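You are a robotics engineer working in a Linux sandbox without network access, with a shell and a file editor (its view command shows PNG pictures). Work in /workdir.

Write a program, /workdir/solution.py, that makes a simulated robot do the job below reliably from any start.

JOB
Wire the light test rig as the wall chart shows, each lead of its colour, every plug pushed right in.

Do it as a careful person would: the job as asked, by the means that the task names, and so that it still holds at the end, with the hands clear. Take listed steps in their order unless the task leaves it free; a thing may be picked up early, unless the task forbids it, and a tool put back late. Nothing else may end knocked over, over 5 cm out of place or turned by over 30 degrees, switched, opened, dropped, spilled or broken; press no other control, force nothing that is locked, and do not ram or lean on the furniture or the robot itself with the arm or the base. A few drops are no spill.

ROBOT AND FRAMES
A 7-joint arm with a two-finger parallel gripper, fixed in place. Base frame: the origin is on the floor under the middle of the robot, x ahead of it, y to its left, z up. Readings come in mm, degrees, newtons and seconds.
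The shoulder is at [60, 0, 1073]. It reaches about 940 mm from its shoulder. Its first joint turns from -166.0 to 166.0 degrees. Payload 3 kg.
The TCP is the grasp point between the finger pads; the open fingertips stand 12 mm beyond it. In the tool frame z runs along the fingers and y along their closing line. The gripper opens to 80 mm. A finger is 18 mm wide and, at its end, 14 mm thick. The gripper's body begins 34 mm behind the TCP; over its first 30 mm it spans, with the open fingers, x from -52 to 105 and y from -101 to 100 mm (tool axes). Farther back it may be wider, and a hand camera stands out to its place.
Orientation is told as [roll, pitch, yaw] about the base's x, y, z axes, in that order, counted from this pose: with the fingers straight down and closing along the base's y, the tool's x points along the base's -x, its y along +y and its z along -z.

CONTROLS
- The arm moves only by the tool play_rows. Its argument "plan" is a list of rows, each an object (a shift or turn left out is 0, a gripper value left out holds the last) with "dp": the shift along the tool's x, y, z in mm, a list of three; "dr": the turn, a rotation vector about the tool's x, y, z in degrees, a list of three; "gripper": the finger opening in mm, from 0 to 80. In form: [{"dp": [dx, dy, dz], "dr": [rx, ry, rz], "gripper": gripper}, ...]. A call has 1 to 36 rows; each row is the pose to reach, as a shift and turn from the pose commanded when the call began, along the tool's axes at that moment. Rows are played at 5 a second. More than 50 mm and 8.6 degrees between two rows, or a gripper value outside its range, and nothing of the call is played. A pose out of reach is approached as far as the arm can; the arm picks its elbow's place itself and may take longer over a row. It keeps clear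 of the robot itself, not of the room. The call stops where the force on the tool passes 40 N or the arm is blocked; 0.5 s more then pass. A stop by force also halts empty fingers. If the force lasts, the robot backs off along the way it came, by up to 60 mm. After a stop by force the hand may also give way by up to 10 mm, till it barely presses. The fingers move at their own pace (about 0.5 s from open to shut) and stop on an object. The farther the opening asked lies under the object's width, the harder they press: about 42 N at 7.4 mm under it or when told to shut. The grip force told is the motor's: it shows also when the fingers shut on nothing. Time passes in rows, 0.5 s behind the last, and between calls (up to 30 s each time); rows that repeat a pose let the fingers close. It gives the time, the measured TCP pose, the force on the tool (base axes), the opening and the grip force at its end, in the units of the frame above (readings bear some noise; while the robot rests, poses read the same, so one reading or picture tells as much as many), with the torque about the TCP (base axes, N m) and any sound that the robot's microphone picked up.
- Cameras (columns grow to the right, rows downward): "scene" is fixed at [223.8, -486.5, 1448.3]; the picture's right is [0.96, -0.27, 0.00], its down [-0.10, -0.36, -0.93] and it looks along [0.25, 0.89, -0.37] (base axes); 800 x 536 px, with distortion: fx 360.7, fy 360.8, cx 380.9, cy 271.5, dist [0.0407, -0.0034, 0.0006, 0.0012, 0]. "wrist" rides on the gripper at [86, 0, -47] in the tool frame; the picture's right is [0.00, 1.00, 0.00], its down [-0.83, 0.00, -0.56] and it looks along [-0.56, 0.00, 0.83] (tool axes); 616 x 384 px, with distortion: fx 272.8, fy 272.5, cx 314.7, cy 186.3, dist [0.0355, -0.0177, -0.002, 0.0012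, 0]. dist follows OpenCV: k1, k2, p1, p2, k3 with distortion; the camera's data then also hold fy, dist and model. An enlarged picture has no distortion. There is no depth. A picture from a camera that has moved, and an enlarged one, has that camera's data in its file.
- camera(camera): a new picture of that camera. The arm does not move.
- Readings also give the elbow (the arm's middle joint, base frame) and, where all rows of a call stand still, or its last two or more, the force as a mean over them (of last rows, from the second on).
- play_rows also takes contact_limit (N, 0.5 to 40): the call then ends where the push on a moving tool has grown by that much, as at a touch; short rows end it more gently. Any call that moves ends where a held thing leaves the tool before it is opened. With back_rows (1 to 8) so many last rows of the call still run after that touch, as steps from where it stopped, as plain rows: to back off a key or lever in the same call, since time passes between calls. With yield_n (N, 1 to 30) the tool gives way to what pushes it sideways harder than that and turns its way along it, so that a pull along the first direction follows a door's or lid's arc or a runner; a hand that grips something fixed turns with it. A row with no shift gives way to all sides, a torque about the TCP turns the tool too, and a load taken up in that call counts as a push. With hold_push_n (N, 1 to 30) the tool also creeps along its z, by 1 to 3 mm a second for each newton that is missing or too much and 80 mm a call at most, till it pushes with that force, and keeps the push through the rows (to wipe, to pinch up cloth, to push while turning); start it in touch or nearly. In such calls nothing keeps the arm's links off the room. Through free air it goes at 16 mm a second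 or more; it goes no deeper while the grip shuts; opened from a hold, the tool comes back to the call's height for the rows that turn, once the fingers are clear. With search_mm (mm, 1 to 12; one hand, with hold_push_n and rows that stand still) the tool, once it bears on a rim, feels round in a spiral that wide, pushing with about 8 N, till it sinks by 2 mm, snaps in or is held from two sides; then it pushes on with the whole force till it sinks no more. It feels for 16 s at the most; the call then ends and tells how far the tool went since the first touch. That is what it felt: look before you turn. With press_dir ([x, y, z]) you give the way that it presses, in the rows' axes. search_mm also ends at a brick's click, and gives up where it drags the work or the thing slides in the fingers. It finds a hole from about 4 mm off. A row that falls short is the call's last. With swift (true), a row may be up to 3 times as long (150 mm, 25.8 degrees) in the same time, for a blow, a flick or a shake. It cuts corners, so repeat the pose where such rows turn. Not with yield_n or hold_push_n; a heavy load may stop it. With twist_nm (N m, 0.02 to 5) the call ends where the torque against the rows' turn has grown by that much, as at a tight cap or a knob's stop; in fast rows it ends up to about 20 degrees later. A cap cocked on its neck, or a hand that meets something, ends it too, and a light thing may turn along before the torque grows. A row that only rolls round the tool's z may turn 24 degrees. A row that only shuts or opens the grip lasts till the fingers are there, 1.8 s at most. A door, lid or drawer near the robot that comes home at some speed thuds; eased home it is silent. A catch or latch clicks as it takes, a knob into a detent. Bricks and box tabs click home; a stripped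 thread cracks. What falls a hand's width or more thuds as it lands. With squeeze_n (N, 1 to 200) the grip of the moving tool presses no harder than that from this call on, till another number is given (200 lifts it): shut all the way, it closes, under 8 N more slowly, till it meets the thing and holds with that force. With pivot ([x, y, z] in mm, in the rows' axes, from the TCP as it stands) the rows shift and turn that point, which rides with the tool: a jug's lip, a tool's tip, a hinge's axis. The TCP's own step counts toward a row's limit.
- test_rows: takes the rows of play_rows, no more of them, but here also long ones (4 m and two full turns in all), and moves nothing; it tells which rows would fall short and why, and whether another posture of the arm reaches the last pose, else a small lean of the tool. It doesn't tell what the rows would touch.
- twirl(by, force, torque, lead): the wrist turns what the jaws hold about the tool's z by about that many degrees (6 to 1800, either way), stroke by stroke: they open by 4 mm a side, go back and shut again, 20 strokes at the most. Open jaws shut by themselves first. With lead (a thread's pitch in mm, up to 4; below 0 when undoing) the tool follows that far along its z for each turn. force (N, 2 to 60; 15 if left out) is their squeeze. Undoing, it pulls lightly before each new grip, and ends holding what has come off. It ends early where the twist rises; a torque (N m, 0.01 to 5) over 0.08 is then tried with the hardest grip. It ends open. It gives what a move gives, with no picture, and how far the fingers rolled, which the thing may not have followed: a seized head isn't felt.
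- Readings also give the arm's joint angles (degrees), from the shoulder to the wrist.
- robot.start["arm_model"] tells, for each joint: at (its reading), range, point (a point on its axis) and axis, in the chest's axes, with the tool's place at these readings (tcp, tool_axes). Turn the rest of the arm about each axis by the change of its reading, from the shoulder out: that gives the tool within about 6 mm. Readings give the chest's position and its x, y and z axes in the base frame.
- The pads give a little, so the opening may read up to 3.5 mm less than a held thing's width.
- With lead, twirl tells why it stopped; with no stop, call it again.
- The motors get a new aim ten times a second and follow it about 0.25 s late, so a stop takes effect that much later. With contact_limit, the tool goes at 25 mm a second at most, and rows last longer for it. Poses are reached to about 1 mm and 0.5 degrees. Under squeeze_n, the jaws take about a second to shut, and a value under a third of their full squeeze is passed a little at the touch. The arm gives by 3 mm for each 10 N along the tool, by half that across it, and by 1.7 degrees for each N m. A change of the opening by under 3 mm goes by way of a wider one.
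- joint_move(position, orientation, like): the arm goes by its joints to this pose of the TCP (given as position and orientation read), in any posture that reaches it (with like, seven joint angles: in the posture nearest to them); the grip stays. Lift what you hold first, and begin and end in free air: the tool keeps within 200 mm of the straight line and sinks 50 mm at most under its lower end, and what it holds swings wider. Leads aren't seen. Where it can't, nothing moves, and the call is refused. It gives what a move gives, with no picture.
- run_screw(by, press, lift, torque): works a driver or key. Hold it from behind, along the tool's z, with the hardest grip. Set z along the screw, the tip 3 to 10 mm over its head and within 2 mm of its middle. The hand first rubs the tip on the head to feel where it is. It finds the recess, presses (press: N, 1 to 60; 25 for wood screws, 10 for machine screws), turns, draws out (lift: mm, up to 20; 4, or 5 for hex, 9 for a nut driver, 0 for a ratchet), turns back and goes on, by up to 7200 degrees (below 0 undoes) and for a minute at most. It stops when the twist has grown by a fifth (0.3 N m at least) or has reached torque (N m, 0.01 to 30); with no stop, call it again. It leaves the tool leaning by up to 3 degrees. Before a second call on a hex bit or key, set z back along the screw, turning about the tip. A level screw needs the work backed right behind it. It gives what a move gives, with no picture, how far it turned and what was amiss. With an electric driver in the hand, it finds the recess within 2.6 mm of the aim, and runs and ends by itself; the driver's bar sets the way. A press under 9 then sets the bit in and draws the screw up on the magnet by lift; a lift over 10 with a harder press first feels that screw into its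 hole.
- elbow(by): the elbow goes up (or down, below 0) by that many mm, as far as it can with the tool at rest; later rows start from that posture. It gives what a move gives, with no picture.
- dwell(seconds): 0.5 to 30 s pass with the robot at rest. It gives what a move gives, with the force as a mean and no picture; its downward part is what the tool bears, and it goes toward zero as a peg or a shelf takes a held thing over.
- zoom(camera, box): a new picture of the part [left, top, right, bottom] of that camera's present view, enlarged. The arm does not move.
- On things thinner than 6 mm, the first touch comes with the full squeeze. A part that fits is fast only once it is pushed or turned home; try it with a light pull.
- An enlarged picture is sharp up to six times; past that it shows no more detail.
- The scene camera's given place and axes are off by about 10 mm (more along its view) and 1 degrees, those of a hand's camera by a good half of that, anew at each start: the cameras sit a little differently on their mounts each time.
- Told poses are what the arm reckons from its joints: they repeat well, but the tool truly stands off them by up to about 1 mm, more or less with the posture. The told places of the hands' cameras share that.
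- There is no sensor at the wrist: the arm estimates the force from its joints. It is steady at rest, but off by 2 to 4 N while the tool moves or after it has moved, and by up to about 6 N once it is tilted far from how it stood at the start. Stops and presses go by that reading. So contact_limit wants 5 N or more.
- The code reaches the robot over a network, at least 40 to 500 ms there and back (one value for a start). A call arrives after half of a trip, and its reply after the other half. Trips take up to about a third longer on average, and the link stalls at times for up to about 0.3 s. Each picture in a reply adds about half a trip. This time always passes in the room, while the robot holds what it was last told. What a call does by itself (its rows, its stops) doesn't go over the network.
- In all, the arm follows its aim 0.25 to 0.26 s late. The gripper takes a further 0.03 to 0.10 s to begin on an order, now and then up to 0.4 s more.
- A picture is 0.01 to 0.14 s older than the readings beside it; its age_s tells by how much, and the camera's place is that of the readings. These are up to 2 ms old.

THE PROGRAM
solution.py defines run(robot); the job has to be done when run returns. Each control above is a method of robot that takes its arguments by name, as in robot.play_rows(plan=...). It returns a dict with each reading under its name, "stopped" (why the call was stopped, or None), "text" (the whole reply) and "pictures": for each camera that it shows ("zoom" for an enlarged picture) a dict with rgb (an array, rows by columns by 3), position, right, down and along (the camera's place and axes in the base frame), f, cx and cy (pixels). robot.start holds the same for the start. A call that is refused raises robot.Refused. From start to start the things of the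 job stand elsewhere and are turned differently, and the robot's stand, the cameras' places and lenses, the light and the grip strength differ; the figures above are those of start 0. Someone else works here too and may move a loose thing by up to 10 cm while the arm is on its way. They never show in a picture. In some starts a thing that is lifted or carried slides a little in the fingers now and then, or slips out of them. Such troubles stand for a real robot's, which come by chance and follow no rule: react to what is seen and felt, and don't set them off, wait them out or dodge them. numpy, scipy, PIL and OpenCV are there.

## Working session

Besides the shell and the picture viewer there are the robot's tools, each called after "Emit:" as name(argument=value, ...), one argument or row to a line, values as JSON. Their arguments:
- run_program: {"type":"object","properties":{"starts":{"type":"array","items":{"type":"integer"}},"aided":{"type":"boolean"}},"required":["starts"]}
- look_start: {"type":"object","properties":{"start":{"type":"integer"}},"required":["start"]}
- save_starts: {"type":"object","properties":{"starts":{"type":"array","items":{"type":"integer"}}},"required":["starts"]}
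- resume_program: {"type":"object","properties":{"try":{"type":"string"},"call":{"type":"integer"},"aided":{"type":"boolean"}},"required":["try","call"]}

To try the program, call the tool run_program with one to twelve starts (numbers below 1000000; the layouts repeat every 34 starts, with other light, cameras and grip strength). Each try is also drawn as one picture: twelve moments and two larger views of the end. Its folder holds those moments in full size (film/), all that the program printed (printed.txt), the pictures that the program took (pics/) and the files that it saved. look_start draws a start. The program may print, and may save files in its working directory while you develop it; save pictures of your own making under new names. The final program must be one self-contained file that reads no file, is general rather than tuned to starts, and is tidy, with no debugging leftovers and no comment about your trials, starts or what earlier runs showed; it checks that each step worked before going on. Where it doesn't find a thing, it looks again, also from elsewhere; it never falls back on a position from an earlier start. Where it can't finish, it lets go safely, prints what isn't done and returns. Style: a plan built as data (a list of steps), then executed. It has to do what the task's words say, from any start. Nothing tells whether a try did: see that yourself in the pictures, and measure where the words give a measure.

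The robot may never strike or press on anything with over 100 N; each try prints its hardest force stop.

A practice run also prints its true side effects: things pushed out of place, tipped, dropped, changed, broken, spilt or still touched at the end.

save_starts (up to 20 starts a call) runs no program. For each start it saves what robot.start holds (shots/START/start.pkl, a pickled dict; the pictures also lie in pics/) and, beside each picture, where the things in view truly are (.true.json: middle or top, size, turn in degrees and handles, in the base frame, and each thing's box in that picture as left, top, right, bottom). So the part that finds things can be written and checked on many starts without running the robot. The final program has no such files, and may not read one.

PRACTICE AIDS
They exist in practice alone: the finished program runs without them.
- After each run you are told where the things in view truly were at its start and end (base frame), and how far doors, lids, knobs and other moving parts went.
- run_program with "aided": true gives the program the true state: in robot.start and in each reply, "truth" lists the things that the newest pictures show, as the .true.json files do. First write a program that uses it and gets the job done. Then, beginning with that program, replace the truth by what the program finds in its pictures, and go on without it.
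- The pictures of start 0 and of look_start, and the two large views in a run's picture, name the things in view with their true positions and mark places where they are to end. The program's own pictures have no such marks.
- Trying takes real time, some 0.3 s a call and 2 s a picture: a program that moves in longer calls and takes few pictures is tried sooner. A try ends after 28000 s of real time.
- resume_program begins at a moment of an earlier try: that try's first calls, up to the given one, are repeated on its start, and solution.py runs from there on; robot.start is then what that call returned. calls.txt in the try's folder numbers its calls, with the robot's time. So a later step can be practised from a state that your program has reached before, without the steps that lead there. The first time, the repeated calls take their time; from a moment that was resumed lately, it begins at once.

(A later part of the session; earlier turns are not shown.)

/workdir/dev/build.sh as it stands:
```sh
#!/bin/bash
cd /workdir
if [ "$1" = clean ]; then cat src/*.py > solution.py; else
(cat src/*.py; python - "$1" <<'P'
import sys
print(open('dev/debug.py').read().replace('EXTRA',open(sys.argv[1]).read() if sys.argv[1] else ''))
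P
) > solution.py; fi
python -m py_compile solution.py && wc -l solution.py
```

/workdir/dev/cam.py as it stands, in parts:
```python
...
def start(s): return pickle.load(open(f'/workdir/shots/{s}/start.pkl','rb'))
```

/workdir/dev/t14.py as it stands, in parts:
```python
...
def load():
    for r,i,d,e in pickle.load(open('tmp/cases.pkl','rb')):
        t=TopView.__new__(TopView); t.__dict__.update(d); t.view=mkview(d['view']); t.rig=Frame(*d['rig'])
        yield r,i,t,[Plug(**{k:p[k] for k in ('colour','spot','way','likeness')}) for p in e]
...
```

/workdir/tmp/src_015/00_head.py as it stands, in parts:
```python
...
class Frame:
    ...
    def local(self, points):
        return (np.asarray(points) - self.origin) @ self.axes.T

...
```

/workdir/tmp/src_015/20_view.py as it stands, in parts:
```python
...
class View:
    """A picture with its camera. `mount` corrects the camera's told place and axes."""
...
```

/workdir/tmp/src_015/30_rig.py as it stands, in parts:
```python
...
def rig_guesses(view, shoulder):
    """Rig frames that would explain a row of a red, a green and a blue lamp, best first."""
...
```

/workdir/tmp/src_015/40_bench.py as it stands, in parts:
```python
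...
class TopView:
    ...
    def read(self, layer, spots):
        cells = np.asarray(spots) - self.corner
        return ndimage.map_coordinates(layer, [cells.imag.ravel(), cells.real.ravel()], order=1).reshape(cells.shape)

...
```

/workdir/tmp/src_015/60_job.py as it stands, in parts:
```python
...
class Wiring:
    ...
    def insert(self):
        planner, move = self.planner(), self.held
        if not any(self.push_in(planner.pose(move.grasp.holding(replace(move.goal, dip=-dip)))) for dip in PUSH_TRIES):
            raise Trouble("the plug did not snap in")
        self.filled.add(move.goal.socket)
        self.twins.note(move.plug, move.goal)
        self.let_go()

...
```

```bash
cd /workdir && cat dev/debug.py dev/extra1.py dev/brief.sh dev/t21.py dev/t29.py; ls runs | tail -20
```

```text
import pickle, functools, time, traceback
_run=run; LOG=open('log.txt','w'); REC=dict(views=[],events=[]); CTX=dict(job=None,stack=[])
def log(*a):
    print(*a,file=LOG); LOG.flush()
def _c(z): return f"({z.real:.0f},{z.imag:.0f})"
def _plug(p): return f"{p.colour[0] if p.colour!='black' else 'k'}{_c(p.spot)}@{np.angle(p.way/1j,deg=True):.0f}"
def _truth(job,truth):
    out=[]
    for t in truth or []:
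        if 'plug' in t['name']:
            s,n,z=job.rig.local(t['centre']); out.append((t['name'].split()[0],round(float(s),1),round(float(n),1),round(float(z),1),round(wrap(t['yaw']+90-job.rig.heading)),t.get('tilt')))
    return out
class Spy:
    def __init__(s,robot): s.r=robot; s.start=robot.start; s.Refused=robot.Refused; s.k=0; s.truth=None
    def __getattr__(s,name):
        def call(**kw):
            r=getattr(s.r,name)(**kw); s.k+=1; job=CTX['job']
            if 'truth' in r and r.get('pictures'): s.truth=r['truth']
            if name not in('camera','zoom') and job and job.rig:
                p=job.rig.local(r['position']); opts={k:v for k,v in kw.items() if k not in('plan','press_dir')}
                f=np.array(r.get('mean force',r['ft_force']))@job.rig.axes.T
                extra={k:v for k,v in r.items() if k in('heard','the tool went since the first touch')}
                log(f"   #{s.k} t{r['clock']:.0f} {'/'.join(CTX['stack'][1:])} {name[:4]}{len(kw.get('plan',[]))} {opts or ''} at {p[0]:.1f},{p[1]:.1f},{p[2]:.1f} w{r['gripper_width']:.1f} f{np.round(f)} q{np.round(r['joint angles']).astype(int)}",r['stopped'] or '',extra or '')
                if kw.get('hold_push_n'): log('      TEXT',r['text'].replace('\n',' | '))
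            return r
        return call
def traced(cls,name,after=None,before=None):
    f=getattr(cls,name)
    @functools.wraps(f)
    def g(self,*a,**k):
        CTX['job']=self; CTX['stack'].append(name)
        try:
            if before: before(self,*a)
            r=f(self,*a,**k)
            if after: after(self,r,*a)
            return r
        except Trouble as e:
            log('TROUBLE in',name,e); raise
        finally: CTX['stack'].pop()
    setattr(cls,name,g)
_vo=Eye.view_of
def _view_of(self,picture):
    v=_vo(self,picture); job=CTX['job']
    if True:
        d=dict(v.__dict__); d['rgb']=cv2.imencode('.png',v.rgb)[1]
        REC['views'].append(dict(view=d,stack=list(CTX['stack']),k=job.robot.k,rig=job.rig and (job.rig.origin,job.rig.heading),seated=list(job.filled),sockets=dict(job.sockets),truth=job.robot.truth,held=job.held and {**job.held.grasp.__dict__,'plug':job.held.plug.__dict__}))
    return v
Eye.view_of=_view_of
def _check(job):
    T=[t for t in job.robot.truth or [] if 'black' in t['name']]
    return ''
def a_survey(job,r,*a): log(f"SURVEY v{len(REC['views'])-1}",*[_plug(p)+f":{p.likeness:.2f}" for p in sorted(job.survey.loose,key=lambda p:p.spot.real)],'| IN',*[f"{p.socket[:3]}{p.socket[-2:]}:{p.likeness:.1f},{p.spot.imag+12.5:.0f}" for p in job.survey.inserted],'| TW',*[round(g[0]-job.twins.guesses[0][0]) for g in job.twins.guesses[1:]],_check(job))
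def a_move(job,m,lead,*a):
    g=m.grasp; log('MOVE',m.goal.socket,'PLUG' if m.plugs_in else 'SHIFT',f"cost {m.cost:.2f} swing {m.swing:.0f}",g and f'{_plug(g.plug)} f{g.facing} {_c(complex(g.along))} a{g.aside} k{g.skew} g{g.gap} l{g.lift} d{g.plug.dip}')
for n in ('find_rig','find_sockets','read_chart','wire','pick','carry','lay_down','let_go','insert','push_in','press_home','look_from_aside','recover','rise','inspect','tug','check_seat','check_hold'):
    if hasattr(Wiring,n): traced(Wiring,n)
traced(Wiring,'handiest_order',lambda job,r:log('NOTE order',[l.sockets[1] for l in r]))
traced(Wiring,'feel_bench',lambda job,r:log('RIG',job.rig,job.eye.mount.round(2)))
traced(Wiring,'look_over_bench',a_survey); traced(Wiring,'choose_move',a_move); traced(Wiring,'look_closer',lambda job,r,*a:(LOG.write(f'  v{len(REC["views"])-1} '),a_move(job,r[1],None)))
_dip=TopView.dip
def _dip2(self,side,plug):
    d=_dip(self,side,plug); job=CTX['job']; T=[t for t in _truth(job,job.robot.truth) if abs(complex(t[1],t[2])-plug.spot)<10]
    log('   DIP',d,'true',[(t[5],t[3]) for t in T],'base',round(abs(side.nadir-self.nadir))); return d
TopView.dip=_dip2
EXTRA
def run(robot):
    try: _run(Spy(robot))
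    except Exception: log(traceback.format_exc()); print(traceback.format_exc())
    finally:
        job=CTX['job']; REC['rig']=(job.rig.origin,job.rig.heading); REC['sockets']=job.sockets
        pickle.dump(REC,open('rec.pkl','wb'))
_mv=Arm.move
def _move(self,*w,**k):
    job=CTX['job']
    if CTX['stack'][-1:]==['push_in'] and k.get('contact_limit'):
        job.eye.view_of(job.robot.zoom(camera='wrist',box=[234,284,394,384])['pictures']['zoom'])
        tcp=job.rig.local(self.pose.place)
        log(f'   HELD v{len(REC["views"])-1}',[(t[4:],np.round(np.array(t[1:4])-tcp,1).tolist()) for t in _truth(job,job.robot.truth) if np.linalg.norm(np.array(t[1:4])-tcp)<25])
    return _mv(self,*w,**k)
Arm.move=_move
#!/bin/bash
# brief view of a run's log
grep -E "SURVEY|MOVE|TROUBLE|HELD|hold_push|heard|Traceback|Error|RIG|NOTE" runs/$1/log.txt | grep -v TEXT | sed -E "s/np\.float64//g; s/stopped in row [0-9]+: //; s/; the commanded pose[^{]*//; s/\{'hold_push_n[^}]*\}//; s/the tool went since the first touch/went/; s/q\[[^]]*\]//; s/it sank and bears again, or is held from two sides/sank/" | cut -c1-${2:-260}
import re,glob,sys
for f in sorted(sum((glob.glob(f'runs/{a}_start*/log.txt') for a in sys.argv[1:]),[])):
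    out=[]
    for l in open(f):
        m=re.match(r'  v\d+ MOVE (\w+ \w+) (PLUG|SHIFT) cost ([\d.]+) swing (-?\d+) (\w)\((-?\d+),(-?\d+)\)@(-?\d+) f(-?1) \((-?\d+),(-?\d+)\)',l)
        if m:
            tug=abs(complex(int(m[10]),int(m[11])))>24
            t='P' if m[2]=='PLUG' else 'T' if tug else 'S'
            out.append(m[5]+t+(f"[{m[7]}@{m[8]}]" if t!='P' or int(m[7])>-95 else ''))
        if l.startswith('TROUBLE') and 'in wire' not in l: out.append('!')
        if "pop" in l and 'TEXT' not in l: out.append('POP')
        if "thud" in l and 'TEXT' not in l: out.append('THUD')
    print(f.split('/')[1],' '.join(out[:34]))
import re,glob,sys
# unusual insertions, dips and sounds
for f in sorted(sum((glob.glob(f'/workdir/runs/{a}_start*/log.txt') for a in sys.argv[1:]),[])):
    out=[]
    for l in open(f):
        m=re.search(r'DIP (-?\d+) true \[\((\d+)',l)
        if m and (int(m[1])>4 or abs(90-int(m[2]))>4): out.append(f"d{m[1]}/{90-int(m[2])}")
        m=re.search(r'HELD v\d+ \[\(\((-?\d+), (\d+)\), \[(.*?)\]',l)
        if m and abs(90-int(m[2]))>4: out.append(f"t{90-int(m[2])}")
        if 'hold_push_n' in l and 'TEXT' not in l and 'snap' not in l: out.append('no'+re.search(r'#\d+',l)[0])
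        m=re.search(r"(#\d+) t\d+ (\S+) .*'heard': '([^']*)'",l)
        if m and (m[3]!='snap' or 'hold_push' not in l): out.append(f"{m[3]}{m[1]}({m[2]})")
        if l.startswith('TROUBLE') and 'in wire' not in l: out.append('!'+l[11:].strip()[:40])
    print(f.split('/')[3],' '.join(out)[:420])
014_start11
014_start2
014_start20
014_start21
014_start22
014_start24
014_start25
014_start27
014_start28
014_start29
014_start30
014_start31
015_start22
015_start23
015_start28
015_start30
015_start32
015_start35
015_start4
015_start7
```

```bash
cd /workdir && python dev/t21.py 015; python dev/t29.py 015; ls shots | tr '\n' ' '
```

```text
015_start22 rP rS[-149@134] rP kP kP kS[-150@141] kP kP gP gP bP bP
015_start23 kP kP kP kP rP rP gP gP bS[-217@-128] bP bS[-186@-124] bP
015_start28 kP kP kP kP rP rP gS[-175@-151] gP gP bS[-150@-171] bP bP
015_start30 kP kP kP kP rP rP gP gP bP bP
015_start32 kP kP kP kP gS[-110@-168] gP gP rP rP bS[-150@-155] bP bS[-134@167] bP
015_start35 kP kP kP kP rP rS[-135@-150] rP gP gP bP bP
015_start4 kP kP kP kP gS[-166@-176] gP gP rP rP bP bP
015_start7 kP kS[-232@-141] kP kP kP gP gP rP rP bS[-164@-148] bP bP
015_start22 d26/30 no#325 no#334 no#343 no#352 no#361 no#370 no#379
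015_start23 no#326 no#335 no#344 no#353 no#362 no#371 no#380
015_start28 d6/10 no#321 no#330 no#339 no#348 no#357 no#366 no#375
015_start30 no#276 no#291 no#300 no#309 no#318 no#327 no#336 no#345
015_start32 t-5 no#276 no#277 t-19 no#283 no#284 t-10 no#349 no#358 no#367 no#376 no#385 no#394 no#403
015_start35 no#300 no#309 no#318 no#327 no#336 no#345 no#354
015_start4 no#303 no#312 no#321 no#330 no#339 no#348 no#357
015_start7 no#319 no#328 no#337 no#346 no#355 no#364 no#373
0 1 10 11 12 13 14 15 16 17 18 19 2 20 21 22 23 24 25 26 27 28 29 3 30 31 32 33 4 5 6 7 8 9 
```

Emit:
save_starts(
  starts=[34,36,37,38,39,40,41,42,43,44,45,46,47,48,49,50,51,52,53,54],
)

```text
shots/34: start.pkl, pics/000_scene.true.json, pics/000_wrist.true.json
shots/36: start.pkl, pics/000_scene.true.json, pics/000_wrist.true.json
shots/37: start.pkl, pics/000_scene.true.json, pics/000_wrist.true.json
shots/38: start.pkl, pics/000_scene.true.json, pics/000_wrist.true.json
shots/39: start.pkl, pics/000_scene.true.json, pics/000_wrist.true.json
shots/40: start.pkl, pics/000_scene.true.json, pics/000_wrist.true.json
shots/41: start.pkl, pics/000_scene.true.json, pics/000_wrist.true.json
shots/42: start.pkl, pics/000_scene.true.json, pics/000_wrist.true.json
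shots/43: start.pkl, pics/000_scene.true.json, pics/000_wrist.true.json
shots/44: start.pkl, pics/000_scene.true.json, pics/000_wrist.true.json
shots/45: start.pkl, pics/000_scene.true.json, pics/000_wrist.true.json
shots/46: start.pkl, pics/000_scene.true.json, pics/000_wrist.true.json
shots/47: start.pkl, pics/000_scene.true.json, pics/000_wrist.true.json
shots/48: start.pkl, pics/000_scene.true.json, pics/000_wrist.true.json
shots/49: start.pkl, pics/000_scene.true.json, pics/000_wrist.true.json
shots/50: start.pkl, pics/000_scene.true.json, pics/000_wrist.true.json
shots/51: start.pkl, pics/000_scene.true.json, pics/000_wrist.true.json
shots/52: start.pkl, pics/000_scene.true.json, pics/000_wrist.true.json
shots/53: start.pkl, pics/000_scene.true.json, pics/000_wrist.true.json
shots/54: start.pkl, pics/000_scene.true.json, pics/000_wrist.true.json
```

```bash
cd /workdir && cat > dev/t32.py <<'E'
import pickle,json,sys,glob
import numpy as np
sys.path.insert(0,'.')
exec(''.join(open(f).read() for f in sorted(glob.glob('src/*.py'))))
for s in sys.argv[1:]:
    st=pickle.load(open(f'shots/{s}/start.pkl','rb'))
    T=json.load(open(f'shots/{s}/pics/000_scene.true.json'))
    T=T if isinstance(T,list) else T.get('things',T)
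    sh=np.array(st["chest position"]) + st["arm_model"]["point"][0]
    g=[(k,rig_guesses(View(p),sh)[:1]) for k,p in st['pictures'].items()]
    tr=[(t['name'],np.round(t.get('centre',t.get('top'))).tolist(),t.get('yaw')) for t in T if 'plug' not in t['name']][:2]
    print(s,np.round(sh),np.round(st['position']),[(k,np.round(r[0].origin).tolist(),round(r[0].heading),np.round(r[0].local(sh)).tolist()) for k,r in g if r],tr[:1])
E
python dev/t32.py 0 1 2 34 36 37 38 39 40 41 42 43 44 45 46 47 48 49 50 51 52 53 54; dev/brief.sh 015_start32 | sed -n 1,200p | grep -n -B6 -A14 "#276"
```

```text
0 [  60.    0. 1073.] [ -42.  483. 1079.] [('scene', [447.0, 453.0, 740.0], 44, [61.0, -593.0, 333.0]), ('wrist', [399.0, 504.0, 740.0], 44, [130.0, -594.0, 333.0])] [('black test lead', [169.0, 650.0, 743.0], None)]
1 [  60.   -0. 1073.] [ 365.  296. 1061.] [('scene', [735.0, 68.0, 740.0], -3, [106.0, -671.0, 333.0])] [('black test lead', [633.0, 404.0, 743.0], None)]
2 [  60.    0. 1073.] [ 397.  116. 1064.] [('scene', [439.0, 513.0, 740.0], 41, [137.0, -622.0, 333.0]), ('wrist', [451.0, 508.0, 740.0], 38, [163.0, -620.0, 333.0])] [('black test lead', [190.0, 591.0, 743.0], None)]
34 [  60.    0. 1073.] [  -2.  449. 1106.] [('scene', [485.0, 512.0, 740.0], 45, [65.0, -662.0, 333.0]), ('wrist', [425.0, 501.0, 740.0], 44, [102.0, -611.0, 333.0])] [('black test lead', [169.0, 650.0, 743.0], None)]
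36 [  60.    0. 1073.] [ 422.  158. 1020.] [('scene', [486.0, 494.0, 740.0], 37, [140.0, -637.0, 333.0]), ('wrist', [452.0, 514.0, 740.0], 41, [128.0, -634.0, 333.0])] [('black test lead', [190.0, 591.0, 743.0], None)]
37 [  60.    0. 1073.] [ 128.  444. 1095.] [('scene', [531.0, 441.0, 740.0], 36, [84.0, -640.0, 333.0]), ('wrist', [507.0, 436.0, 740.0], 43, [13.0, -625.0, 333.0])] [('black test lead', [168.0, 581.0, 743.0], None)]
38 [  60.    0. 1073.] [ 425.  117. 1040.] [('scene', [519.0, 501.0, 740.0], 41, [78.0, -675.0, 333.0]), ('wrist', [549.0, 521.0, 740.0], 25, [262.0, -665.0, 333.0])] [('black test lead', [226.0, 580.0, 743.0], None)]
39 [  60.    0. 1073.] [ 276.  352. 1016.] [('scene', [492.0, 478.0, 740.0], 46, [26.0, -644.0, 333.0]), ('wrist', [493.0, 492.0, 740.0], 45, [46.0, -654.0, 333.0])] [('black test lead', [256.0, 578.0, 743.0], None)]
40 [  60.    0. 1073.] [ 522.  -50. 1108.] [('scene', [752.0, 116.0, 740.0], -1, [130.0, -689.0, 333.0]), ('wrist', [797.0, 81.0, 740.0], -5, [144.0, -727.0, 333.0])] [('black test lead', [705.0, 401.0, 743.0], None)]
41 [  60.    0. 1073.] [ 359.  430. 1090.] [('scene', [520.0, 584.0, 740.0], 38, [176.0, -722.0, 333.0]), ('wrist', [535.0, 575.0, 740.0], 41, [126.0, -735.0, 333.0])] [('black test lead', [223.0, 745.0, 744.0], None)]
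42 [  60.   -0. 1073.] [ 398.  102. 1116.] [('scene', [480.0, 496.0, 740.0], 45, [53.0, -648.0, 333.0]), ('wrist', [502.0, 553.0, 740.0], 38, [167.0, -689.0, 333.0])] [('black test lead', [158.0, 624.0, 743.0], None)]
43 [  60.    0. 1073.] [  22.  486. 1035.] [('scene', [435.0, 446.0, 740.0], 45, [46.0, -581.0, 333.0]), ('wrist', [401.0, 510.0, 740.0], 43, [140.0, -597.0, 333.0])] [('black test lead', [196.0, 545.0, 744.0], None)]
44 [  60.   -0. 1073.] [  84.  518. 1066.] [('scene', [501.0, 550.0, 740.0], 43, [104.0, -697.0, 333.0]), ('wrist', [479.0, 538.0, 740.0], 45, [89.0, -676.0, 333.0])] [('black test lead', [248.0, 731.0, 743.0], None)]
45 [  60.    0. 1073.] [ 164.  359. 1084.] [('scene', [472.0, 463.0, 740.0], 46, [29.0, -620.0, 333.0]), ('wrist', [467.0, 534.0, 740.0], 45, [94.0, -664.0, 333.0])] [('black test lead', [267.0, 650.0, 744.0], None)]
46 [  60.    0. 1073.] [ 437.  177. 1109.] [('scene', [462.0, 537.0, 740.0], 42, [125.0, -659.0, 333.0]), ('wrist', [471.0, 504.0, 740.0], 44, [80.0, -645.0, 333.0])] [('black test lead', [237.0, 633.0, 743.0], None)]
47 [  60.    0. 1073.] [ 482.   49. 1010.] [('scene', [575.0, 556.0, 740.0], 42, [64.0, -755.0, 333.0])] [('black test lead', [247.0, 620.0, 744.0], None)]
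48 [  60.    0. 1073.] [  55.  510. 1106.] [('scene', [516.0, 448.0, 740.0], 43, [15.0, -639.0, 333.0]), ('wrist', [510.0, 488.0, 740.0], 45, [28.0, -663.0, 333.0])] [('black test lead', [299.0, 589.0, 743.0], None)]
49 [  60.    0. 1073.] [ 338.  423. 1041.] [('scene', [385.0, 519.0, 740.0], 45, [138.0, -597.0, 333.0]), ('wrist', [390.0, 582.0, 740.0], 42, [217.0, -633.0, 333.0])] [('black test lead', [77.0, 709.0, 743.0], None)]
50 [  60.   -0. 1073.] [ 449.  154. 1047.] [('scene', [427.0, 446.0, 740.0], 42, [83.0, -571.0, 333.0]), ('wrist', [466.0, 440.0, 740.0], 44, [33.0, -598.0, 333.0])] [('black test lead', [184.0, 601.0, 743.0], None)]
51 [  60.    0. 1073.] [  71.  417. 1117.] [('scene', [459.0, 559.0, 740.0], 43, [142.0, -672.0, 333.0]), ('wrist', [413.0, 567.0, 740.0], 45, [156.0, -649.0, 333.0])] [('black test lead', [157.0, 640.0, 743.0], None)]
52 [  60.    0. 1073.] [ 402.   86. 1088.] [('scene', [490.0, 386.0, 740.0], 44, [-20.0, -577.0, 333.0]), ('wrist', [548.0, 442.0, 740.0], 38, [50.0, -656.0, 333.0])] [('black test lead', [217.0, 624.0, 743.0], None)]
53 [  60.   -0. 1073.] [ 443.  320. 1034.] [('scene', [528.0, 462.0, 740.0], 39, [70.0, -654.0, 333.0]), ('wrist', [521.0, 439.0, 740.0], 41, [34.0, -636.0, 333.0])] [('black test lead', [267.0, 579.0, 743.0], None)]
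54 [  60.    0. 1073.] [ 234.  412. 1068.] [('scene', [395.0, 413.0, 740.0], 45, [52.0, -529.0, 333.0]), ('wrist', [411.0, 482.0, 740.0], 40, [147.0, -579.0, 333.0])] [('black test lead', [186.0, 636.0, 743.0], None)]
48-MOVE blue IN SHIFT cost 1.57 swing -205 b(225,-150)@-155 f-1 (0,0) a0 k0 g4.5 l0.7 d0.0
49-  v66 MOVE blue IN SHIFT cost 1.57 swing -205 b(225,-150)@-155 f-1 (0,0) a0 k0 g4.5 l0.7 d0.0
50-SURVEY v69 b(181,-176)@128:1.45 b(278,-126)@178:1.39 | IN supUT:1.2,1 dimIN:1.1,1 dimUT:1.1,1 splIN:1.2,1 spl C:1.1,2 redIN:1.1,2 spl A:1.1,2 greIN:1.1,2 | TW 100 100 
51-MOVE blue IN PLUG cost 0.00 swing -128 b(181,-176)@128 f1 (-6,0) a0 k0 g6 l0.7 d0.0
52-  v71 MOVE blue IN PLUG cost 0.00 swing -128 b(180,-177)@128 f1 (-6,0) a0 k0 g6 l0.7 d0
53-   HELD v72 [((0, 95), [-0.8, 5.8, -8.8])]
54:   #276 t639 insert/push_in play10  at 282.7,-23.2,49.8 w12.5 f[ -2. -10.   2.]  sank{'went': [3.3, 2.5, 0.8]}
55-   #277 t648 insert/push_in play10  at 281.5,-22.9,50.4 w12.5 f[-2. -9.  0.]  sank{'went': [-0.6, 1.0, 0.7]}
56-   HELD v73 [((-3, 109), [0.0, 7.8, -9.0])]
57-   #283 t667 insert/push_in play10  at 283.2,-27.2,41.1 w12.5 f[-3. -9. -1.]  sank{'went': [1.4, -0.1, -2.6]}
58-   #284 t675 insert/push_in play10  at 282.4,-27.3,41.7 w12.5 f[-2. -8. -0.]  sank{'went': [-0.7, 0.7, 0.3]}
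59-   HELD v74 [((-2, 100), [-0.4, 5.7, -9.5])]
60-   #290 t697 insert/push_in play10  at 281.5,-20.8,49.2 w12.5 f[-0. -9.  1.]  sank{'went': [3.8, 4.7, 1.0], 'heard': 'snap'}
61-SURVEY v77 b(278,-132)@167:1.39 | IN supUT:1.2,1 dimIN:1.1,1 dimUT:1.2,2 splIN:1.2,0 spl C:1.1,2 redIN:1.1,2 spl A:1.1,2 greIN:1.1,2 bluIN:1.0,0 | TW 100 100 
62-MOVE splitter B SHIFT cost 1.57 swing -167 b(278,-132)@167 f1 (0,0) a0 k0 g4.5 l0.7 d0.0
63-  v78 MOVE splitter B SHIFT cost 1.57 swing -167 b(277,-134)@167 f1 (0,0) a0 k0 g4.5 l0.7 d0.0
64-SURVEY v81 b(229,-142)@110:1.41 | IN supUT:1.2,2 dimIN:1.1,1 dimUT:1.2,1 splIN:1.2,1 spl C:1.1,2 redIN:1.1,2 spl A:1.2,2 greIN:1.1,2 bluIN:1.0,0 | TW 100 100 
65-MOVE splitter B PLUG cost 0.00 swing -110 b(229,-142)@110 f1 (-6,0) a0 k0 g6 l0.7 d0.0
66-  v83 MOVE splitter B PLUG cost 0.00 swing -111 b(228,-143)@111 f1 (-6,0) a0 k0 g6 l0.7 d0
67-   HELD v84 [((0, 90), [0.0, 6.0, -7.7])]
68-   #334 t799 insert/push_in play10  at -44.7,-20.3,51.7 w12.8 f[-0. -8.  1.]  sank{'went': [3.5, 4.2, 2.1], 'heard': 'snap'}
```

```bash
cd /workdir && dev/build.sh clean && awk 'length>120' solution.py | wc -l && python -m pyflakes solution.py 2>&1 | head
```

```text
1327 solution.py
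0
python3.13: No module named pyflakes
```

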